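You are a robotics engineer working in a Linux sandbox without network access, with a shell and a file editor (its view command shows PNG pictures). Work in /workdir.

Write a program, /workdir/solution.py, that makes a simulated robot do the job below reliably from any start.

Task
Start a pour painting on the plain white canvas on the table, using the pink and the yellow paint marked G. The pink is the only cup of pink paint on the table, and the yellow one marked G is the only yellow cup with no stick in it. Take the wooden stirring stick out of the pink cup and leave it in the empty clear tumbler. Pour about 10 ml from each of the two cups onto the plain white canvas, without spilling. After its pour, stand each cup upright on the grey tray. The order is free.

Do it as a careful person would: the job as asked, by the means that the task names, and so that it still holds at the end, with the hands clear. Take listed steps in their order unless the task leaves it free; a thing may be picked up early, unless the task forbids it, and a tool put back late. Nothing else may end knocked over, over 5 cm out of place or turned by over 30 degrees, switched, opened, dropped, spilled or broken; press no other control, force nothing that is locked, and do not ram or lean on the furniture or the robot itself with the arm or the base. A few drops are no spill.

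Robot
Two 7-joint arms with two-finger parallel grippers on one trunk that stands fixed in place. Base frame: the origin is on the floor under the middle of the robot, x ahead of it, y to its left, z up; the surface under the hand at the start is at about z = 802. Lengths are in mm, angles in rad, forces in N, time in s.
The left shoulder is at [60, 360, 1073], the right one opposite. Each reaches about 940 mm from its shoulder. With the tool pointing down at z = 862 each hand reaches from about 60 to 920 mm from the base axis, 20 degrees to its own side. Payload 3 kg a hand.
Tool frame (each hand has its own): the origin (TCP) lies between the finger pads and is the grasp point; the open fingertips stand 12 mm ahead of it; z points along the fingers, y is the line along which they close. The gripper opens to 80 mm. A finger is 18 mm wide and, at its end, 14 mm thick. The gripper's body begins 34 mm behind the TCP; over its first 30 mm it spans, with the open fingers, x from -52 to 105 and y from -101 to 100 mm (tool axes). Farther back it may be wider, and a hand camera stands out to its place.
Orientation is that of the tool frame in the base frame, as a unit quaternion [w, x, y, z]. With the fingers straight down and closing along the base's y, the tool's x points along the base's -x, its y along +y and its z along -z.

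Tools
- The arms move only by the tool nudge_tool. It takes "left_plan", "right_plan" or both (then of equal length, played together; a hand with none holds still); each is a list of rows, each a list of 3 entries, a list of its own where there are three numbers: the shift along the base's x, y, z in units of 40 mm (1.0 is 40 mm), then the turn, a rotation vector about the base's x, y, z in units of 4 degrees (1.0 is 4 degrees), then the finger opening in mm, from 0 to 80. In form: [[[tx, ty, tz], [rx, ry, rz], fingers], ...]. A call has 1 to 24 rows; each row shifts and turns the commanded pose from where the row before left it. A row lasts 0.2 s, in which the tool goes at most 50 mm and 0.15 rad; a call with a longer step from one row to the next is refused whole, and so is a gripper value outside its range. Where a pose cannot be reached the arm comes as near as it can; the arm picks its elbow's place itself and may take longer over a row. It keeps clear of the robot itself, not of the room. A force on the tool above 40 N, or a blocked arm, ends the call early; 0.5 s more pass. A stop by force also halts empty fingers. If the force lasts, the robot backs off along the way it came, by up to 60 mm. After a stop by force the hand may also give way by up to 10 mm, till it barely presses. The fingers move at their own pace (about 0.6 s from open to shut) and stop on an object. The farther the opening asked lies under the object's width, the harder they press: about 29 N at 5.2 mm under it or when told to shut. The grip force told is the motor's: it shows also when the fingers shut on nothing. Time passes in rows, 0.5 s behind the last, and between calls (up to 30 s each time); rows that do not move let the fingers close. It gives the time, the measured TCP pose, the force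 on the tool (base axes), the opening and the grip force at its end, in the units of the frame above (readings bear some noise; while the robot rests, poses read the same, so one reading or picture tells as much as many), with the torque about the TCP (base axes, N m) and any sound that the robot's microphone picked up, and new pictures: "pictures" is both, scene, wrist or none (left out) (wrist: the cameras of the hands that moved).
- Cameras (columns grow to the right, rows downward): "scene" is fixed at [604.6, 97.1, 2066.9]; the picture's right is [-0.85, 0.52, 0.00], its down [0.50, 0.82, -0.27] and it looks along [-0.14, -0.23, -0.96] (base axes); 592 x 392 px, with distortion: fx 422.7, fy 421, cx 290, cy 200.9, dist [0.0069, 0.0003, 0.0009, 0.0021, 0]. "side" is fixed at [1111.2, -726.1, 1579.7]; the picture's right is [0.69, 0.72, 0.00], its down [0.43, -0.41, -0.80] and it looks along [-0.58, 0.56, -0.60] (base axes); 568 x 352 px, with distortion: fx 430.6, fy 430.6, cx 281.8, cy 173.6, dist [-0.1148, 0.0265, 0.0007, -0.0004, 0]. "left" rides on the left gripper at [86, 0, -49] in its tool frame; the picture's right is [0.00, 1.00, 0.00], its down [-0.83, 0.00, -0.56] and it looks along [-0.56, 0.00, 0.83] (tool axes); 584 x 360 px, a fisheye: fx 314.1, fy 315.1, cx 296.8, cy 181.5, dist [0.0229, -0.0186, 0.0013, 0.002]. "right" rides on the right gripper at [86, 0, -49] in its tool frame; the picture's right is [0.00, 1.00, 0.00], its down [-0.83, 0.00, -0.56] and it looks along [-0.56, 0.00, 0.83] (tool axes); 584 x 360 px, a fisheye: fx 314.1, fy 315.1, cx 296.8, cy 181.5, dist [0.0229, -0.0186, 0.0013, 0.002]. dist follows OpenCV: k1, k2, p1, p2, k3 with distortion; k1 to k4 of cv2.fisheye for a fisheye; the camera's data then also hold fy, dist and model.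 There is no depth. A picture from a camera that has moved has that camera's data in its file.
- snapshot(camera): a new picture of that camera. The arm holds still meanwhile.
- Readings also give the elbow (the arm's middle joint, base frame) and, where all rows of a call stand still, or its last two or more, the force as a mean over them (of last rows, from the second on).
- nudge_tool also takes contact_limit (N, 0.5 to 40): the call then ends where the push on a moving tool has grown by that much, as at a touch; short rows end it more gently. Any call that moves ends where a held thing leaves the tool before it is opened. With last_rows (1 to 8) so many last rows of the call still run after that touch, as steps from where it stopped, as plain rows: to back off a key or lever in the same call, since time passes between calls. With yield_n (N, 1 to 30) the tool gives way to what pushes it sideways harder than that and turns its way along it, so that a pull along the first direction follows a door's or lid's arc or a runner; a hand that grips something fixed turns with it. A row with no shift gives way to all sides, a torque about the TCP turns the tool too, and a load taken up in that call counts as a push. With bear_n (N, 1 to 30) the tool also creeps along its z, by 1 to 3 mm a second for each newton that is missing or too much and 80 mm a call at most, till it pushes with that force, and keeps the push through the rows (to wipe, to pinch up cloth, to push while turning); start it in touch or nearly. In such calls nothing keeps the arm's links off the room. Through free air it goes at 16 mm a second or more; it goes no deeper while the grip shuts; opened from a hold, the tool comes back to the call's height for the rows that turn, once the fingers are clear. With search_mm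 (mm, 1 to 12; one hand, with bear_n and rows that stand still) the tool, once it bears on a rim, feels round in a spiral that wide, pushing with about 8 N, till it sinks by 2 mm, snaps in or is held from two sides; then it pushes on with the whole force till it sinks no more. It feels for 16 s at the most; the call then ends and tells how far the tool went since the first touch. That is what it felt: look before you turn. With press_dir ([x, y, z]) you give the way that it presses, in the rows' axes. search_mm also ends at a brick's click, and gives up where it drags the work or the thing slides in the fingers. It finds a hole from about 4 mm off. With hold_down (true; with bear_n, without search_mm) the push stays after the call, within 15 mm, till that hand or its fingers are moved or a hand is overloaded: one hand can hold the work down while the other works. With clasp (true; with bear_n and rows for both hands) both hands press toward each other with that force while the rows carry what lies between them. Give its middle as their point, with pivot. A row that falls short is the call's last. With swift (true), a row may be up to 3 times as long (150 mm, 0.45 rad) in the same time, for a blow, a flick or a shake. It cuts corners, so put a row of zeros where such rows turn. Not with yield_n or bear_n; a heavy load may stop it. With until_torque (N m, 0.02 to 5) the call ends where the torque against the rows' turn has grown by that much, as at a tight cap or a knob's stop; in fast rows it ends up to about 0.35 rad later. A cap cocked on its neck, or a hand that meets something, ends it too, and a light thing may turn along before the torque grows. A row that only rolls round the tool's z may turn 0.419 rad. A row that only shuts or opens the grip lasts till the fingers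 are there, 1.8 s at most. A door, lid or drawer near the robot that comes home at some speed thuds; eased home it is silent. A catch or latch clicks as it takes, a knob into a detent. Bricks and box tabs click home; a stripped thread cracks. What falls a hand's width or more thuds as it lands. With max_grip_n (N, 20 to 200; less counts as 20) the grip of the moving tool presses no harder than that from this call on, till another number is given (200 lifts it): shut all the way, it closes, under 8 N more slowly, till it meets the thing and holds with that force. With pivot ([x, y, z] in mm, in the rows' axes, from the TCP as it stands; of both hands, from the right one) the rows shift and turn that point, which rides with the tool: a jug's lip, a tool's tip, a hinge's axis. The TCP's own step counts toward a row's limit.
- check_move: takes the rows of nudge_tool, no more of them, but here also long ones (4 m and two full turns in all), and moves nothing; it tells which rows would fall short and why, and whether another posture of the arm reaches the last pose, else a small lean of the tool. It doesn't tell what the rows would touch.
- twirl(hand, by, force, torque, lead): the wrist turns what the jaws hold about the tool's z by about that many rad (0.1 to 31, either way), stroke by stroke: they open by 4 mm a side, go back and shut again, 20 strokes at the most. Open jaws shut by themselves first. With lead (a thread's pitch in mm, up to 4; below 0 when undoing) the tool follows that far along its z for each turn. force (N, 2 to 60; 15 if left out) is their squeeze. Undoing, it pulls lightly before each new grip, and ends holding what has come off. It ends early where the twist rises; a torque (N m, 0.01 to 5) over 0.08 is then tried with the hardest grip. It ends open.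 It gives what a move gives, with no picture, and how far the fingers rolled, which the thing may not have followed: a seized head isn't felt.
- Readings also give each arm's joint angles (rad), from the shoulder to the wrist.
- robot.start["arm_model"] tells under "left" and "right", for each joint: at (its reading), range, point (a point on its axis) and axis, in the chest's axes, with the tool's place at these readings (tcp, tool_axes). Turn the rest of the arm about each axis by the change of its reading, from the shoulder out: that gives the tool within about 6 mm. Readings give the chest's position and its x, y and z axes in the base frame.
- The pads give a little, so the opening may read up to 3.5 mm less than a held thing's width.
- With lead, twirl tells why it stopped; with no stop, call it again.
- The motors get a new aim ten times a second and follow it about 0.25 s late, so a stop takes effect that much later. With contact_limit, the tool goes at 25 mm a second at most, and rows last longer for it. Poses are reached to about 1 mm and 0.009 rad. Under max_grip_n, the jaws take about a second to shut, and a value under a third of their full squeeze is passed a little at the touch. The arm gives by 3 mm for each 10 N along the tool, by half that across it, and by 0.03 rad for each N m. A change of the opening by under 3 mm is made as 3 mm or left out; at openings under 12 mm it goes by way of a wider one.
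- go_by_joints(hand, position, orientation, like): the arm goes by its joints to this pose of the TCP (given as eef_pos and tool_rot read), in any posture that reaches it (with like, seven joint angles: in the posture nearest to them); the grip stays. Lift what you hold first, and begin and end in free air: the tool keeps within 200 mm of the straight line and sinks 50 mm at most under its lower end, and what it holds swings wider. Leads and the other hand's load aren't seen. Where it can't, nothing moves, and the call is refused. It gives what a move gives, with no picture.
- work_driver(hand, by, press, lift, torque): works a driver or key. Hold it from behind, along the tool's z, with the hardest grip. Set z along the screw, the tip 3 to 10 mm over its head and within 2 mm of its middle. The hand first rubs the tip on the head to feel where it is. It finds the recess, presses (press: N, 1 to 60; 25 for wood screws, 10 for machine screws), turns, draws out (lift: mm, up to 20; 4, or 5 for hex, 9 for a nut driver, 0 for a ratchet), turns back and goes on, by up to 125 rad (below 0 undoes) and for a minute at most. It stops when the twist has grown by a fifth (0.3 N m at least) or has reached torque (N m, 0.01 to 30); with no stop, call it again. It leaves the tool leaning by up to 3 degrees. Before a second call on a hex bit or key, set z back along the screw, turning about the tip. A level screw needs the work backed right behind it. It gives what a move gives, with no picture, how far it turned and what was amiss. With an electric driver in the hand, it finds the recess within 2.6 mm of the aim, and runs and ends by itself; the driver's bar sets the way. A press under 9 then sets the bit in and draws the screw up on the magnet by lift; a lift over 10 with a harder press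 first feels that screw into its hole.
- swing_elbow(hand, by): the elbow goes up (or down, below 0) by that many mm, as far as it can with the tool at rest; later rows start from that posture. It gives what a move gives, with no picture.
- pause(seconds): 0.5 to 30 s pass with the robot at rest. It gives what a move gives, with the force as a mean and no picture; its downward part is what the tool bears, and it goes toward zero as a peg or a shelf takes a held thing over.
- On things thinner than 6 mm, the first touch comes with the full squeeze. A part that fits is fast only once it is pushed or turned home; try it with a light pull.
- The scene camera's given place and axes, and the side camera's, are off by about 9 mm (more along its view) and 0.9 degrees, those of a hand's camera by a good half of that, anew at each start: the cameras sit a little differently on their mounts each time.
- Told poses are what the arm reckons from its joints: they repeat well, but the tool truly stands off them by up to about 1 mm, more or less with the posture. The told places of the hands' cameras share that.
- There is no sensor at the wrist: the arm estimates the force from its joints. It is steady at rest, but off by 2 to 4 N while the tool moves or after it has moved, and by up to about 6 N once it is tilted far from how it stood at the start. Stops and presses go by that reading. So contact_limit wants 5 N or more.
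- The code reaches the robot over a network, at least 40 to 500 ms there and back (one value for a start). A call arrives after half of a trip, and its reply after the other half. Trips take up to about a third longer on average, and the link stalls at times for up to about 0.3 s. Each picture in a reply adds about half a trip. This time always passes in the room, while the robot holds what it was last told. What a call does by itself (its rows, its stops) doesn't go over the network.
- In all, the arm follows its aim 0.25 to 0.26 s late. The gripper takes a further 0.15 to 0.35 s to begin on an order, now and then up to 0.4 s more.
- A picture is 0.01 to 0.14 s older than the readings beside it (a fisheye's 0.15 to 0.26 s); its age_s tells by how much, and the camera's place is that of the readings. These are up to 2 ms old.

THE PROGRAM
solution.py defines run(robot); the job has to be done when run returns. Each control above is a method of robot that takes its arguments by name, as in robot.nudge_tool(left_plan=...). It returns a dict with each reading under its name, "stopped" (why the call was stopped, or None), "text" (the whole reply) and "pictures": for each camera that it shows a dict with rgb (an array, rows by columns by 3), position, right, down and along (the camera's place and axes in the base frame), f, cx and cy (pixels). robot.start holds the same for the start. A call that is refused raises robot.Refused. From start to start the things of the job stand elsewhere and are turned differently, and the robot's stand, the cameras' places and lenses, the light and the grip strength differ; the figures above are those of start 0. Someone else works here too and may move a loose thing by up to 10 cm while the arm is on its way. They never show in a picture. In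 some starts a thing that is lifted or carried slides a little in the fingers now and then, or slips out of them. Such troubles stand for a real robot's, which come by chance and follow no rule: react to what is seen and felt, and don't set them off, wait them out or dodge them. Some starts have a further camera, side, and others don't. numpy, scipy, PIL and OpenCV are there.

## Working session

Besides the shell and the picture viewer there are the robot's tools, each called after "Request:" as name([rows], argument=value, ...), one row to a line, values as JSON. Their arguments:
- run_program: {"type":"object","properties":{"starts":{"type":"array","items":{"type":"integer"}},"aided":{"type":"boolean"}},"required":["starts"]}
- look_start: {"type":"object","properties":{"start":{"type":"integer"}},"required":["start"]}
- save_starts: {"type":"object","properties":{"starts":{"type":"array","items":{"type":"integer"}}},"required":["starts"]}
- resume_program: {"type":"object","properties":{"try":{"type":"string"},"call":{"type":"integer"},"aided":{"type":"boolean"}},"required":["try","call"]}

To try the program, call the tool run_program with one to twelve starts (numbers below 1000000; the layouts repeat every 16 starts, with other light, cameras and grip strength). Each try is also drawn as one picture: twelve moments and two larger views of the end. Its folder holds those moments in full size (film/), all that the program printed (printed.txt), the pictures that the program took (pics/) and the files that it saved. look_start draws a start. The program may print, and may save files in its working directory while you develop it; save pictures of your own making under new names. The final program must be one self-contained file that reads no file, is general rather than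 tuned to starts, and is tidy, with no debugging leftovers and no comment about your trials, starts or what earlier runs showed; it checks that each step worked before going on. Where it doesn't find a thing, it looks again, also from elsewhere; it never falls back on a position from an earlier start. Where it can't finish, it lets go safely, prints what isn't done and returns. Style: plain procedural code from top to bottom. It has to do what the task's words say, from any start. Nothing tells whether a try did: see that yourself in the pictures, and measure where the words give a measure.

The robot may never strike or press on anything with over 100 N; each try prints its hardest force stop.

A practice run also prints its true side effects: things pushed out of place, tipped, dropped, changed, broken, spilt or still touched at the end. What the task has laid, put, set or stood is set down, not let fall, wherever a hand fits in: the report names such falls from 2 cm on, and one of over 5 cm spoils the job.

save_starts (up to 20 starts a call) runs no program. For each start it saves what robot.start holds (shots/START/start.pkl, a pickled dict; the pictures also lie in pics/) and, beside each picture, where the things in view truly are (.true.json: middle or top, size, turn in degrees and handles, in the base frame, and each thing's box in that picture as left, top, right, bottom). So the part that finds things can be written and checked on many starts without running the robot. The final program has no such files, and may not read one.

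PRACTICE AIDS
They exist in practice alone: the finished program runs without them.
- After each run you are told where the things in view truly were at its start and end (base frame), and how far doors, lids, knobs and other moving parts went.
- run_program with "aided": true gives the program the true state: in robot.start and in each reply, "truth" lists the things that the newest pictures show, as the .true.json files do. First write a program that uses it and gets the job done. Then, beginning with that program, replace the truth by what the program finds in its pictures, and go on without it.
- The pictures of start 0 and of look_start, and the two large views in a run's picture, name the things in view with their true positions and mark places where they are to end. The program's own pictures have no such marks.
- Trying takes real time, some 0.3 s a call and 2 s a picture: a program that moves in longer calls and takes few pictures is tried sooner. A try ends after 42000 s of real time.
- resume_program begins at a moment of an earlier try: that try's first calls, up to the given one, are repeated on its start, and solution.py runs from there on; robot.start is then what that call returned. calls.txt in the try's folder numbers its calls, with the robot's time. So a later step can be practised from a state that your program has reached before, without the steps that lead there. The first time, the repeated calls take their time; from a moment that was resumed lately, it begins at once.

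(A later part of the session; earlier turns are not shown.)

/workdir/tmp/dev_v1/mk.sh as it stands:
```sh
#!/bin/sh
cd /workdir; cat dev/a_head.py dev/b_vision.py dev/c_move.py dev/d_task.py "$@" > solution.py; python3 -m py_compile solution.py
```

```bash
cd /workdir && cat dev/mk.sh && wc -l dev/*.py
```

```text
#!/bin/sh
cd /workdir; cat dev/a_head.py dev/b_vision.py dev/c_move.py dev/d_look.py dev/d_task.py "$@" > solution.py; python3 -m py_compile solution.py
  193 dev/a_head.py
  235 dev/b_vision.py
  150 dev/c_move.py
  118 dev/cal.py
  127 dev/d_look.py
  309 dev/d_task.py
   53 dev/e1.py
   25 dev/e2.py
   31 dev/e3.py
   30 dev/e4.py
   27 dev/e5.py
   88 dev/lib.py
   47 dev/mv.py
   20 dev/res.py
   24 dev/tv.py
   33 dev/z_log.py
 1510 total
```

```bash
cd /workdir && cat dev/a_head.py dev/b_vision.py
```

```text
"""Start a pour painting: stick into the tumbler, 10 ml of pink and of yellow onto the canvas, cups onto the tray."""
import math

import cv2
import numpy as np
from scipy.ndimage import maximum_filter, uniform_filter1d, white_tophat
from scipy.optimize import least_squares
from scipy.spatial.transform import Rotation

# Sizes of the things (mm). Heights count from the table.
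TABLE = 801.0
CUP = {"rim": 31.9, "height": 69.5, "floor": 19.0}
TUMBLER = {"rim": 46.1, "height": 70.0, "floor": 26.0}
CANVAS = {"size": (254.0, 203.0), "height": 74.5, "corner": 4.0}
TRAY = {"size": (380.0, 300.0), "height": 21.0, "corner": 35.0}
TRAY_FLOOR = 4.0
STICK_LENGTH, STICK_WIDTH = 112.0, 9.5

# The robot.
SIDE = {"left": 1.0, "right": -1.0}
CAMERA_IN_TOOL = np.array([86.0, 0.0, -49.0])
VIEW_IN_TOOL = np.array([-0.563, 0.0, 0.827])
FINGERS_DOWN = np.diag([-1.0, 1.0, -1.0])
UP = np.array([0.0, 0.0, 1.0])
WRIST_BACK, WRIST_ASIDE = 207.0, 88.0
WRIST_NEAREST, WRIST_FARTHEST = 240.0, 704.0
OPEN, SHUT = 80.0, 0.0
CARRY = TABLE + 200.0

# The pour. Angles are in degrees.
COLOURS = ("pink", "yellow")
GRASP_HEIGHT = 55.0         # of the fingers on a cup
GRASP_SWING = -30.0         # lets the hand's camera look into the cup and keeps it off the canvas in the pour
PORTION = 10.0              # ml
PORTION_AREA = 5550.0       # mm2 of canvas that a portion covers once it has spread
STICK_HOLD = 11.0           # of the fingers from the stick's bare end
STICK_TRACE = 0.17          # a cup whose rim shows more has a stick in it


# ---------------------------------------------------------------- geometry

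def unit(v):
    v = np.asarray(v, float)
    return v / np.maximum(np.linalg.norm(v, axis=-1, keepdims=True), 1e-9)


def level(angle):
    """Level unit vector(s) at an angle (degrees) from the base's x."""
    a = np.radians(angle)
    return np.stack([np.cos(a), np.sin(a), np.zeros_like(a)], -1)


def angle_of(v):
    return math.degrees(math.atan2(v[1], v[0]))


def apart(a, b):
    return math.hypot(a[0] - b[0], a[1] - b[1])


def turn(degrees):
    return Rotation.from_rotvec(np.asarray(degrees, float), degrees=True).as_matrix()


def turn_of(matrix):
    return Rotation.from_matrix(matrix).as_rotvec(degrees=True)


def tool_axes(heading, swing):
    """The hand faces `heading` with its camera behind; the fingers are swung forward from straight down."""
    return turn([0, 0, heading]) @ turn([0, -swing, 0]) @ FINGERS_DOWN


def grid(centre, half, z, step):
    """Points of a level patch; rows go along x, columns along y."""
    hx, hy = np.broadcast_to(half, 2)
    xs, ys = np.meshgrid(centre[0] + np.arange(-hx, hx + step / 2, step),
                         centre[1] + np.arange(-hy, hy + step / 2, step), indexing="ij")
    return np.stack([xs, ys, np.full(xs.shape, float(z))], -1)


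# ---------------------------------------------------------------- cameras

def make_view(picture, hand, mount, holding=False):
    """A hand camera's picture, with its told place corrected by `mount` (shift and turn in its own axes)."""
    u, _, vt = np.linalg.svd(np.array([picture["right"], picture["down"], picture["along"]], float).T)
    axes = u @ vt
    return {"picture": picture, "hand": hand, "holding": holding, "rgb": np.asarray(picture["rgb"], np.float32),
            "squint": mount[:2] / 105 + np.radians([mount[4], -mount[3]]),
            "origin": np.asarray(picture["position"], float) + axes @ mount[:3], "axes": axes @ turn(mount[3:])}


def project(view, points):
    """Columns and rows at which base frame points show."""
    picture = view["picture"]
    x, y, z = np.moveaxis((points - view["origin"]) @ view["axes"], -1, 0)
    k = list(picture.get("dist", [])) + [0.0] * 5
    if picture.get("model") == "fisheye":
        r = np.maximum(np.hypot(x, y), 1e-9)
        t = np.arctan2(r, z)
        q = t * t
        scale = t * (1 + q * (k[0] + q * (k[1] + q * (k[2] + q * k[3])))) / r
        u, v = x * scale, y * scale
    else:
        x, y = x / np.maximum(z, 1e-3), y / np.maximum(z, 1e-3)
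        q = np.minimum(x * x + y * y, 2.0)
        scale = 1 + q * (k[0] + q * (k[1] + q * k[4]))
        u = x * scale + 2 * k[2] * x * y + k[3] * (q + 2 * x * x)
        v = y * scale + 2 * k[3] * x * y + k[2] * (q + 2 * y * y)
    return ((picture["cx"] + picture["f"] * u).astype(np.float32),
            (picture["cy"] + picture.get("fy", picture["f"]) * v).astype(np.float32))


def sample(view, points):
    """Colours at a 2-D array of points, and which of them are in the picture and clear of the fingers."""
    u, v = project(view, points)
    picture = view["picture"]
    rows, columns = view["rgb"].shape[:2]
    across = np.abs((u - picture["cx"]) / picture["f"] + view["squint"][0])
    down = (v - picture["cy"]) / picture["f"] + view["squint"][1]
    fingers = (across < 0.27 + down) & (down > 0.08 if view["holding"] else (down > 0.28) & (across > 0.33))
    seen = (u > 2) & (u < columns - 3) & (v > 2) & (v < rows - 3) & ~fingers
    colours = cv2.remap(view["rgb"], u, v, cv2.INTER_CUBIC, borderMode=cv2.BORDER_REPLICATE)
    return np.clip(colours, 0, 255), seen


def landmarks(view):
    """Rays (camera axes) and descriptors of the distinct spots on the table."""
    step = 1.25
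    patch = grid((640, 0), (440, 680), TABLE + 20, step)
    colours, seen = sample(view, patch)
    grey = (0.4 * colours[..., 0] + 0.6 * colours[..., 2]).astype(np.uint8)
    sift = cv2.SIFT_create(1200, contrastThreshold=0.02, enable_precise_upscale=True)
    spots = sift.detect(grey, cv2.erode(seen.astype(np.uint8), np.ones((13, 13), np.uint8)))
    spots = list({spot.pt: spot for spot in spots if spot.size < 14}.values())
    if not spots:
        return np.zeros((0, 3)), None
    for spot in spots:
        spot.angle = 0
    spots, descriptors = sift.compute(grey, spots)
    places = patch[0, 0] + step * np.array([[spot.pt[1], spot.pt[0], 0] for spot in spots])
    return unit(places - view["origin"]) @ view["axes"], descriptors


def crossing(origin_a, ray_a, origin_b, ray_b):
    """For pairs of rays: the height at which they meet, the gap between them, the sine of their angle."""
    normal = np.cross(ray_a, ray_b)
    sine = np.maximum(np.linalg.norm(normal, axis=-1), 1e-6)
    normal = normal / sine[:, None]
    base = origin_b - origin_a
    distance = np.sum(np.cross(base, ray_b) * normal, -1) / sine
    return origin_a[..., 2] + ray_a[:, 2] * distance, np.sum(base * normal, -1), sine


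def calibrate(views):
    """How each hand camera sits on its mount, from spots seen in several views; None if they are too few."""
    marks = [landmarks(view) for view in views]
    origins = np.array([view["origin"] for view in views])
    axes = np.array([view["axes"] for view in views])
    owner = np.array([list(SIDE).index(view["hand"]) for view in views])
    matcher = cv2.BFMatcher(cv2.NORM_L2, crossCheck=True)
    pairs = [(a, b, *marks[a][0][m.queryIdx], *marks[b][0][m.trainIdx])
             for a in range(len(views)) for b in range(a) if len(marks[a][0]) and len(marks[b][0])
             for m in matcher.match(marks[a][1], marks[b][1]) if m.distance < 200]
    pairs = np.array(pairs).reshape(-1, 8)

    def meet(x):
        own = x[:12].reshape(2, 6)[owner] + x[12:].reshape(-1, 6)
        at = origins + np.einsum("nij,nj->ni", axes, own[:, :3])
        frame = axes @ turn(own[:, 3:])
        a, b = pairs[:, 0].astype(int), pairs[:, 1].astype(int)
        return crossing(at[a], np.einsum("nij,nj->ni", frame[a], pairs[:, 2:5]),
                        at[b], np.einsum("nij,nj->ni", frame[b], pairs[:, 5:8]))

    def misfit(x, scale, on_table):
        height, gap, sine = meet(x)
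        errors = np.r_[gap, 0.5 * ((height - TABLE - 0.6) * sine)[on_table]] / scale
        return np.r_[np.sign(errors) * np.sqrt(np.log1p(errors ** 2)), x / spread]

    # Unknowns: the two mounts, then the small error of the arm's pose in each view.
    spread = np.array([4, 4, 5, 0.5, 0.5, 0.5] * 2 + [0.3, 0.3, 0.3, 0.03, 0.03, 0.03] * len(views))
    x = np.zeros(len(spread))
    height, gap, sine = meet(x)
    pairs = pairs[(np.abs(gap) < 35) & (np.abs(height - TABLE - 30) * sine < 55)]
    on_table = np.zeros(len(pairs), bool)
    for scale in (6.0, 2.0, 0.7):
        x = least_squares(misfit, x, x_scale=spread, args=(scale, on_table), max_nfev=25).x
        height, gap, sine = meet(x)
        on_table = (np.abs(height - TABLE) < 7) & (np.abs(gap) < 2)
    if np.sum(np.abs(gap) < 1.0) < 100:
        return None
    return dict(zip(SIDE, x[:12].reshape(2, 6)))


# ---------------------------------------------------------------- finding things

def paint_mask(colours, colour, least=0.5):
    hue, saturation, value = cv2.split(cv2.cvtColor(colours / np.float32(255), cv2.COLOR_RGB2HSV))
    low, high = {"pink": (305, 358), "yellow": (49, 95), "any": (-1, 361)}[colour]
    return (hue > low) & (hue < high) & (saturation > least) & (value > 0.2)


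def warmth(colours):
    """High for wood and yellow paint, low for the cups, the dark table and pink paint."""
    return (colours[..., 1] - colours[..., 2]) / (colours.sum(-1) + 30)


def edge_field(views, patch, channel):
    """Over a level patch: the direction in which it gets brighter, averaged over the views, and where it is seen."""
    total, count = np.zeros(patch.shape[:2] + (2,), np.float32), np.zeros(patch.shape[:2], np.float32)
    for view in views:
        colours, seen = sample(view, patch)
        seen = cv2.erode(seen.astype(np.uint8), np.ones((5, 5), np.uint8))
        light = cv2.GaussianBlur(np.log(colours[..., channel] + 40), (0, 0), 0.7)
        slope = np.stack(np.gradient(light), -1)
        total += slope / (np.linalg.norm(slope, axis=-1, keepdims=True) + 0.012) * seen[..., None]
        count += seen
    return total / np.maximum(count, 1)[..., None], count > 0


def outline_score(field, outline, brighter):
    """How well an outline (in cells, with the direction in which it gets brighter) fits at each cell."""
    half = int(np.abs(outline).max()) + 2
    kernel = np.zeros((2 * half + 1, 2 * half + 1, field.shape[2]), np.float32)
    cell = np.floor(outline).astype(int)
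    for corner in ((0, 0), (0, 1), (1, 0), (1, 1)):
        share = np.prod(1 - np.abs(outline - cell - corner), axis=1, keepdims=True)
        np.add.at(kernel, tuple((cell + corner + half).T), share * brighter / len(outline))
    return sum(cv2.filter2D(field[..., i], -1, kernel[..., i], borderType=cv2.BORDER_CONSTANT)
               for i in range(field.shape[2]))


def find_rims(views, vessel, centre, half, step):
    """Bright rims of upright vessels of one size, best first, as (score, middle of the rim)."""
    patch = grid(centre, half, TABLE + vessel["height"], step)
    field, _ = edge_field(views, patch, 2)
    out = level(np.arange(0, 360, 1.5))[:, :2]
    width = 0.7 + 0.8 * step
    score = outline_score(field, np.r_[out * (vessel["rim"] - width), out * (vessel["rim"] + width)] / step,
                          np.r_[out, -out])
    peaks = np.argwhere((score == maximum_filter(score, int(60 / step))) & (score > 0.22))
    return sorted(((float(score[i, j]), patch[i, j]) for i, j in peaks), key=lambda rim: -rim[0])


def views_of(views, rim):
    """The views that show most of a rim, the steepest first."""
    ring = (rim + 35 * level(np.arange(0, 360, 30.0)))[None]
    whole = [view for view in views if sample(view, ring)[1].mean() > 0.8]
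    return sorted(whole, key=lambda view: apart(view["origin"], rim) / (view["origin"][2] - rim[2]))


def paint_share(views, rim, colour):
    """How much of a vessel's floor is covered with paint of a colour."""
    floor = grid(rim, 12, TABLE + 15, 2)
    return max((paint_mask(sample(view, floor)[0], colour, 0.3).mean() for view in views), default=0.0)


def holds_stick(view, rim):
    """Whether the stick's painted end shows at the bottom of a tumbler."""
    floor = grid(rim, 34, TABLE + 10, 1)
    inside = np.linalg.norm((floor - rim)[..., :2], axis=-1) < 34
    return np.sum(paint_mask(sample(view, floor)[0], "pink", 0.35) & inside) > 20


def stick_trace(views, rim):
    """How plainly a stick crosses a cup's rim: the deepest narrow gap in the rim's white."""
    rings = rim + (CUP["rim"] + np.arange(-1.5, 1.6, 0.75))[:, None, None] * level(np.arange(0, 360, 2.0))
    gaps = []
    for view in views:
        colours, seen = sample(view, rings)
        dark = uniform_filter1d(-np.log(colours[..., 2].max(0) + 20), 3, mode="wrap")
        gaps.append(white_tophat(dark, 17, mode="wrap") * seen.all(0))
    return float(uniform_filter1d(np.mean(gaps, axis=0), 3, mode="wrap").max())


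def find_cups(views, colour, centre, half, step):
    """Rims of the cups with paint of a colour, the plainest first; of yellow ones only those that show no stick."""
    cups = []
    for score, rim in find_rims(views, CUP, centre, half, step):
        above = views_of(views, rim)[:3]
        if paint_share(above, rim, colour) > 0.3:
            trace = stick_trace(above[:2], rim) if colour == "yellow" else 0.0
            if trace < STICK_TRACE:
                cups.append((score - 3 * trace, rim))
    return [rim for _, rim in sorted(cups, key=lambda cup: -cup[0])]


def find_tumblers(views, centre, half, step):
    """Rims of the tumblers through whose floor the table shows, the plainest first."""
    tumblers = []
    for _, rim in find_rims(views, TUMBLER, centre, half, step):
        above = views_of(views, rim)[:2]
        if above:
            ring = (rim + 56 * level(np.arange(0, 360, 10.0)))[None]
            around = np.concatenate([sample(view, ring)[0][0] for view in above])
            inside = np.concatenate([sample(view, grid(rim, 16, TABLE, 4))[0].reshape(-1, 3) for view in above])
            unlike = np.abs(np.log((inside[:, None] + 20) / (around + 20))).max(-1).min(-1)
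            if np.percentile(unlike, 35) < 0.15:
                tumblers.append(rim)
    return tumblers


def find_slab(views, slab, centre, half, headings, plain=True):
    """The best fitting light rectangle of a given size with an even inside, as (score, middle, heading)."""
    step = 2.5
    length, width = slab["size"]
    patch = grid(centre, np.add(half, 0.5 * math.hypot(length, width)), TABLE + slab["height"], step)
    field, seen = edge_field(views, patch, 0)
    busy = np.clip(np.linalg.norm(field, axis=-1) - 0.3, 0, None)
    if plain:
        looks = [sample(view, patch) for view in views]
        painted = sum(paint_mask(colours, "any") & ok for colours, ok in looks)
        busy += painted / np.maximum(sum(ok for _, ok in looks), 1)
    allowed = np.all(np.abs(patch[..., :2] - np.asarray(centre)[:2]) <= half, axis=-1)
    outline, inward = [], []
    for axis, (across, along) in enumerate(((length, width), (width, length))):
        for sign in (-1, 1):
            for s in np.arange(slab["corner"] - along / 2, along / 2 - slab["corner"], step):
                outline.append(np.roll([sign * across / 2, s], axis))
                inward.append(np.roll([-sign, 0.0], axis))
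    inner = grid((0, 0), (length / 2 - slab["corner"] - 8, width / 2 - slab["corner"] - 8), 0, 5).reshape(-1, 3)
    best = (-1.0, None, 0.0)
    for heading in headings:
        spin = turn([0, 0, heading])[:2, :2].T
        cells = np.array(outline) @ spin / step
        shown = outline_score(seen[..., None].astype(np.float32), cells, 1.0)
        score = outline_score(field, cells, np.array(inward) @ spin) / np.maximum(shown, 0.6)
        score -= 1.5 * outline_score(busy[..., None], inner[:, :2] @ spin / step, 1.0)
        score[~allowed] = -1.0
        at = np.unravel_index(np.argmax(score), score.shape)
        if score[at] > best[0]:
            best = (float(score[at]), patch[at], float(heading))
    return best


def stick_score(view, tips, downs, blur):
    """How well sticks, given by their bare ends and the directions away from those, fit the view."""
    sides = unit(np.cross(downs, UP))
    along = np.r_[np.tile(np.arange(6.0, 66.0, 5.0), 2), np.zeros(3)]
    across = np.r_[np.repeat([-STICK_WIDTH / 2, STICK_WIDTH / 2], 12), -1.5, 0.0, 1.5]
    weight = np.r_[np.full(24, 0.75 / 24), np.full(3, 0.25 / 3)]
    edge = tips[:, None] + along[:, None] * downs[:, None] + across[:, None] * sides[:, None]
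    inward = np.where(along[:, None] > 0, -np.sign(across)[:, None] * sides[:, None], downs[:, None])
    inside, seen = sample(view, edge + blur * inward)
    outside, _ = sample(view, edge - blur * inward)
    contrast = np.clip(warmth(inside), -0.02, None) - np.clip(warmth(outside), -0.06, None)
    return (np.tanh(contrast / 0.08) * seen * (warmth(inside) > -0.02)) @ weight


def variations(spin, count, spread):
    """Changes of an angle and of a level place, in all combinations."""
    shifts = np.linspace(-spread, spread, 9)
    return np.stack(np.meshgrid(np.linspace(-spin, spin, count), shifts, shifts), -1).reshape(-1, 3)


def find_leaning_stick(view, rim, vessel):
    """The stick that stands on a vessel's floor and leans on its rim, as (score, bare end, direction to its foot)."""
    def sticks(guesses):
        rest = rim + (vessel["rim"] - 5.0) * level(guesses[:, 0])
        foot = np.c_[rim[:2] + guesses[:, 1:], np.full(len(guesses), TABLE + 5.0)]
        down = unit(foot - rest)
        return foot - STICK_LENGTH * down, down

    best = np.zeros(3)
    for spin, count, spread, blur in ((180, 121, vessel["floor"], 2.5), (4, 9, 7.0, 1.8), (1, 9, 2.0, 1.5)):
        guesses = best + variations(spin, count, spread)
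        guesses = guesses[np.hypot(guesses[:, 1], guesses[:, 2]) < vessel["floor"] + 3]
        scores = stick_score(view, *sticks(guesses), blur)
        best = guesses[np.argmax(scores)]
    tips, downs = sticks(best[None])
    return float(scores.max()), tips[0], downs[0]


def find_lying_stick(view, centre, half):
    """The stick with a pink end that lies on the table, as (score, bare end, direction to the pink end)."""
    def sticks(guesses):
        down = level(guesses[:, 0])
        return np.c_[guesses[:, 1:], np.full(len(guesses), TABLE + 2.0)] - (STICK_LENGTH - 12) * down, down

    patch = grid(centre, half, TABLE + 2, 1)
    colours, seen = sample(view, patch)
    _, _, stats, middles = cv2.connectedComponentsWithStats((paint_mask(colours, "pink", 0.4) & seen).astype(np.uint8))
    found = (0.0, None, None)
    for column, row in middles[(stats[:, cv2.CC_STAT_AREA] > 60) & (stats[:, cv2.CC_STAT_AREA] < 400)]:
        best = np.r_[0.0, patch[round(row), round(column), :2]]
        for spin, count, spread, blur in ((180, 181, 6.0, 2.5), (2, 9, 4.0, 1.8), (0.5, 5, 1.0, 1.5)):
            guesses = best + variations(spin, count, spread)
            scores = stick_score(view, *sticks(guesses), blur)
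            best = guesses[np.argmax(scores)]
        if scores.max() > found[0]:
            tips, downs = sticks(best[None])
            found = (float(scores.max()), tips[0], downs[0])
    return found


def held_slant(view, pose):
    """The angle from the fingers toward the camera at which the held stick's painted end shows, or None."""
    slants = np.arange(-40.0, 52.0, 0.5)
    arc = (STICK_LENGTH - STICK_HOLD) * level(slants)[:, [1, 2, 0]]
    colours, _ = sample(view, pose[0] + np.array([arc + [0, y, 0] for y in (-2, 0, 2)]) @ pose[1].T)
    painted = uniform_filter1d(paint_mask(colours, "pink", 0.35).mean(0), 5) > 0.5
    return float(slants[painted].max()) if painted.any() else None


def puddle_area(view, spot, colour):
    """The area (mm2) of the round puddle at a spot. Its near edge may be out of view, its far one behind the stream."""
    step = 0.5
    plan = grid((0, 0), 70, 0, step)
    colours, seen = sample(view, spot + plan @ turn([0, 0, angle_of(spot - view["origin"])]).T)
    paint = cv2.morphologyEx((paint_mask(colours, colour, 0.4) & seen).astype(np.uint8), cv2.MORPH_OPEN, np.ones((5, 5)))
    outlines = [o[:, 0] for o in cv2.findContours(paint, cv2.RETR_EXTERNAL, cv2.CHAIN_APPROX_NONE)[0]
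                if cv2.pointPolygonTest(o, (70 / step, 70 / step), True) > -20 / step]
    if not outlines:
        return 0.0
    columns, rows = max(outlines, key=cv2.contourArea).T
    edge = plan[rows, columns, :2]
    near = edge[np.abs(edge[:, 0]) < 25]
    if not len(near):
        return 0.0
    one, other = near[np.argmin(near[:, 1])], near[np.argmax(near[:, 1])]
    circle = np.r_[(one + other) / 2, (other[1] - one[1]) / 2]
    edge = edge[cv2.erode(seen.astype(np.uint8), np.ones((9, 9)))[rows, columns] > 0]
    if circle[2] > 15 and len(edge) > 40:
        for scale in (3.0, 0.7):
            circle = least_squares(lambda c: np.linalg.norm(edge - c[:2], axis=1) - c[2], circle,
                                   loss="cauchy", f_scale=scale).x
    return math.pi * circle[2] ** 2
```

```bash
cd /workdir && cat dev/c_move.py dev/d_look.py
```

```text
# ---------------------------------------------------------------- moving

def shoulder(hand):
    return np.array([60.0, 360.0 * SIDE[hand], 1073.0])


def bearing(hand, point):
    return angle_of(point - shoulder(hand))


def wrist_of(hand, pose):
    """About where the wrist is at a pose, from the shoulder."""
    place, fingers = pose[0], pose[1][:, 2]
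    outward = level(bearing(hand, place))
    return place - WRIST_BACK * fingers - WRIST_ASIDE * unit(outward - (outward @ fingers) * fingers) - shoulder(hand)


def pose_of(job, hand):
    w, x, y, z = job["reading"][hand + "_tool_rot"]
    return np.array(job["reading"][hand + "_eef_pos"], float), Rotation.from_quat([x, y, z, w]).as_matrix()


def pose_numbers(hand, pose):
    """Place, tilt (two numbers) and heading of a pose; the heading counts the way round that the wrist can turn."""
    place, axes = pose
    _, _, z, w = Rotation.from_matrix(axes @ FINGERS_DOWN).as_quat()
    least = bearing(hand, place) - 135
    heading = (math.degrees(2 * math.atan2(z, w)) - least) % 360 + least
    return np.r_[place, turn_of(turn([0, 0, -heading]) @ axes @ FINGERS_DOWN)[:2], heading]


def leg(hand, start, goal, step, spin, ramp=3):
    """Poses, one a row, from start to goal at no more than step mm and spin degrees a row, eased at both ends."""
    a, b = pose_numbers(hand, start), pose_numbers(hand, goal)
    count = math.ceil(max(np.linalg.norm(b[:3] - a[:3]) / step, np.linalg.norm(b[3:] - a[3:]) / spin, 0.5)) + ramp - 1
    pace = np.minimum(ramp, np.minimum(np.arange(count) + 1, count - np.arange(count)))
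    between = a + np.outer(np.cumsum(pace) / pace.sum(), b - a)
    return [(n[:3], turn([0, 0, n[5]]) @ turn([n[3], n[4], 0]) @ FINGERS_DOWN) for n in between]


def rows_to(job, hand, goals, step=45.0, spin=8.0, ramp=3):
    poses = [pose_of(job, hand)]
    for goal in goals:
        poses += leg(hand, poses[-1], goal, step, spin, ramp)
    return [[((b[0] - a[0]) / 40).tolist(), (turn_of(b[1] @ a[1].T) / 4).tolist(), job["grip"][hand]]
            for a, b in zip(poses, poses[1:])]


def still(job, hand, count):
    return [[[0.0, 0.0, 0.0], [0.0, 0.0, 0.0], job["grip"][hand]]] * count


def play(job, plans, **options):
    """Runs rows for one hand or both; tells whether they ran to their end."""
    count = max(len(rows) for rows in plans.values())
    plans = {hand + "_plan": rows + still(job, hand, count - len(rows)) for hand, rows in plans.items()}
    size = math.ceil(count / math.ceil(count / 24))
    for first in range(0, count, size):
        part = {name: rows[first:first + size] for name, rows in plans.items()}
        job["reading"] = job["robot"].nudge_tool(**part, **options)
        if job["reading"]["stopped"]:
            return False
    return True


def move(job, hand, goals, step=45.0, spin=8.0, **options):
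    """Takes a hand through poses; tells whether it arrived."""
    for goal in goals:
        if not play(job, {hand: rows_to(job, hand, [goal], step, spin)}, **options):
            return False
    place, axes = pose_of(job, hand)
    return np.linalg.norm(place - goals[-1][0]) < 5 and np.linalg.norm(turn_of(axes @ goals[-1][1].T)) < 3


def over(pose, z):
    return np.array([pose[0][0], pose[0][1], z]), pose[1]


def rise(job, hand, z=CARRY):
    here = pose_of(job, hand)
    return here[0][2] > z - 5 or move(job, hand, [over(here, z)], step=30)


def rise_to_turn(job, hand):
    """Near its shoulder a hand can turn freely only higher up."""
    return rise(job, hand, CARRY + 100 * (apart(pose_of(job, hand)[0], shoulder(hand)) < 300))


def can_reach(job, hand, goals):
    rows = rows_to(job, hand, goals, step=150, spin=25, ramp=1)
    return "would fall short" not in job["robot"].check_move(**{hand + "_plan": rows[:24]})["text"]


def set_grip(job, hand, opening):
    """Opens the fingers, or shuts them gently; gives their opening."""
    job["grip"][hand] = opening
    play(job, {hand: still(job, hand, 3)}, max_grip_n=20)
    return job["reading"][hand + "_grip_width"]


def holds(job, hand, least=1.0):
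    return job["grip"][hand] == SHUT and job["reading"][hand + "_grip_width"] > least


def open_if_empty(job, hand):
    """Lets fingers that hold nothing open during the next move."""
    if not holds(job, hand):
        job["grip"][hand] = OPEN


def take_view(job, hand):
    play(job, {hand: still(job, hand, 1)})
    picture = job["robot"].snapshot(camera=hand)["pictures"][hand]
    return make_view(picture, hand, job["mounts"][hand], holds(job, hand, 30))


def looking_down(hand, point, height):
    """The pose in which the hand's camera looks straight down at a point from a height over the table."""
    axes = tool_axes(np.clip(bearing(hand, point), -60, 60), -34)
    return np.array([point[0], point[1], TABLE + height]) - axes @ CAMERA_IN_TOOL, axes


def clearance(job, pose, but):
    """The gap between the open hand at a pose and the vessels on the table, other than the one named."""
    body = [(x, y, z) for x in (-52, -25, 0, 35) for y in range(-100, 101, 20) for z in (-34, -65, -100, -135)]
    camera = [(105, y, z) for y in (-25, 0, 25) for z in (-34, -70)]
    fingers = [(x, side * y, z) for x in (-9, 9) for side in (-1, 1) for y, z in ((54, 12), (60, -12), (78, -30))]
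    points = pose[0] + np.array(body + camera + fingers, float) @ pose[1].T
    things = job["clutter"] + [(rim, 52 if name == "tumbler" else 34, 85 if name == "tumbler" else 76)
                               for name, rim in job["rims"].items() if name != but]
    gaps = [np.maximum(np.linalg.norm((points - rim)[:, :2], axis=1) - radius, points[:, 2] - TABLE - height).min()
            for rim, radius, height in things]
    return min(gaps, default=100.0)


def choose(job, hand, poses, but):
    """Of several poses, one that the hand can come down to: as clear of other things as need be, with little turning."""
    here = pose_numbers(hand, pose_of(job, hand))

    def cost(pose):
        turning = np.linalg.norm((pose_numbers(hand, pose) - here)[3:])
        cramp = max(WRIST_NEAREST - np.linalg.norm(wrist_of(hand, pose)), 0.0)
        return turning / 30 + cramp / 3 - min(clearance(job, pose, but), 30)

    for pose in sorted(poses, key=cost)[:25]:
        if can_reach(job, hand, [over(pose, CARRY), over(pose, pose[0][2] - 8)]):
            return pose
    return None


# ---------------------------------------------------------------- looking round

SURVEY = [((700, 200, 1160), -30, -8), ((640, 330, 1100), -85, -15), ((600, 330, 1120), 50, -30), ((470, 340, 1160), 0, -34)]
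SECOND_SURVEY = [((640, 420, 1170), 25, -15), ((620, 170, 1180), 0, -20), ((420, 520, 1150), 30, -34), ((430, 220, 1150), -20, -40)]
WATCH = ((600, 370, 1190), -90, 10)
WHOLE_TABLE = ((520, 0), (380, 720))


def side_pose(hand, place, heading, swing):
    """A pose given for the left hand, mirrored for the right."""
    return np.array(place, float) * [1, SIDE[hand], 1], tool_axes(heading * SIDE[hand], swing)


def survey(job, stations):
    """Views of the table from the hands that are free."""
    hands = [hand for hand in SIDE if not holds(job, hand, 30)]
    views = []
    for hand in hands:
        rise_to_turn(job, hand)
    for station in stations if hands else []:
        play(job, {hand: rows_to(job, hand, [side_pose(hand, *station)]) + still(job, hand, 3) for hand in hands})
        views += [make_view(job["robot"].snapshot(camera=hand)["pictures"][hand], hand, job["mounts"][hand])
                  for hand in hands]
    return views


def park(job, hand):
    """Takes a hand out of the way, to where its camera overlooks the canvas and the tray."""
    station = side_pose(hand, *WATCH)
    if not holds(job, hand) and np.linalg.norm(pose_of(job, hand)[0] - station[0]) > 20:
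        rise_to_turn(job, hand)
        move(job, hand, [station])


def find_vessels(views, name, centre, half, step):
    if name == "tumbler":
        return find_tumblers(views, centre, half, step)
    return find_cups(views, name, centre, half, step)


def look_round(job):
    """Calibrates the hand cameras and finds the things of the job; gives the names of those it missed."""
    pictures = job["robot"].start["pictures"]
    views = [make_view(pictures[hand], hand, np.zeros(6)) for hand in SIDE if hand in pictures]
    for stations in (SURVEY, SECOND_SURVEY + SURVEY[-1:]):
        views += survey(job, stations)
        mounts = calibrate([make_view(view["picture"], view["hand"], np.zeros(6)) for view in views])
        job["mounts"] = mounts or job["mounts"]
        views = [make_view(view["picture"], view["hand"], job["mounts"][view["hand"]]) for view in views]
        for name in ("pink", "yellow", "tumbler"):
            rims = find_vessels(views, name, *WHOLE_TABLE, 1.5)
            if rims:
                job["rims"][name] = rims[0]
        for name, slab, centre in (("canvas", CANVAS, (750, 0)), ("tray", TRAY, (450, 0))):
            score, middle, heading = find_slab(views, slab, centre, (270, 480), range(0, 180, 3), name == "canvas")
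            if score > 0.35:
                job[name] = find_slab(views, slab, middle, 10, heading + np.arange(-2, 3), name == "canvas")[1:]
        missed = [name for name in ("pink", "yellow", "tumbler", "canvas", "tray")
                  if name not in job["rims"] and name not in job]
        if mounts and not missed:
            break
    for vessel, shapes in ((CUP, ((36, 74), (46, 104))), (TUMBLER, ((52, 78),))):
        for _, rim in find_rims(views, vessel, *WHOLE_TABLE, 1.5):
            if all(apart(rim, known) > 50 for known in job["rims"].values()):
                job["clutter"] += [(rim, radius, height) for radius, height in shapes]
    return missed


def spot_vessel(job, view, name):
    """Notes where a vessel stands, from a close view of where it stood; tells whether the view shows it."""
    rims = find_vessels([view], name, job["rims"][name], 180, 0.75)
    if name == "yellow":
        rims = [rim for rim in rims if stick_trace([view], rim) < STICK_TRACE]
    if rims:
        job["rims"][name] = rims[0]
    return bool(rims)


def tumbler_stays(job, view):
    """Whether a view from close by, which may show only part of the tumbler, has its rim where it was."""
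    rim = job["rims"]["tumbler"]
    found = find_rims([view], TUMBLER, rim, 80, 0.75)
    print("still", [(round(s, 2), round(apart(rim, r), 1)) for s, r in found[:2]])
    return bool(found) and apart(rim, found[0][1]) < 8


def look_at(job, hand, name):
    """A view of a vessel from straight above it, wherever it stands by now; None if it can't be found."""
    def from_above():
        for height in (280, 430, 280, 280, 280):
            aim = job["rims"][name]
            past_stick = 60 * holds(job, hand) * level(bearing(hand, aim) + 90)
            move(job, hand, [looking_down(hand, aim + past_stick, height)])
            view = take_view(job, hand)
            found = spot_vessel(job, view, name)
            if found and height == 280 and apart(aim, job["rims"][name]) < 25:
                return view
            if not found and height > 280:
                return None
        return None

    rise_to_turn(job, hand)
    open_if_empty(job, hand)
    view = from_above()
    if view is None:
        for rim in find_vessels(survey(job, SECOND_SURVEY + SURVEY[-1:]), name, *WHOLE_TABLE, 1.5)[:3]:
            job["rims"][name] = rim
            view = from_above()
            if view is not None:
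                break
    return view


def spot_slab(job, name, slab):
    """Notes where the canvas or the tray lies by now; tells whether it was found."""
    middle, heading = job[name]
    views = []
    for hand in SIDE:
        park(job, hand)
        views.append(take_view(job, hand))
    stays = find_slab(views, slab, middle, 4, [heading], False)[0]
    score, middle, heading = find_slab(views, slab, middle, 120, heading + np.arange(-44, 45, 2), False)
    print("slab", name, round(stays, 2), round(score, 2), middle - job[name][0])
    if score > max(stays + 0.1, 0.3):
        job[name] = middle, heading
    return max(score, stays) > 0.2
```

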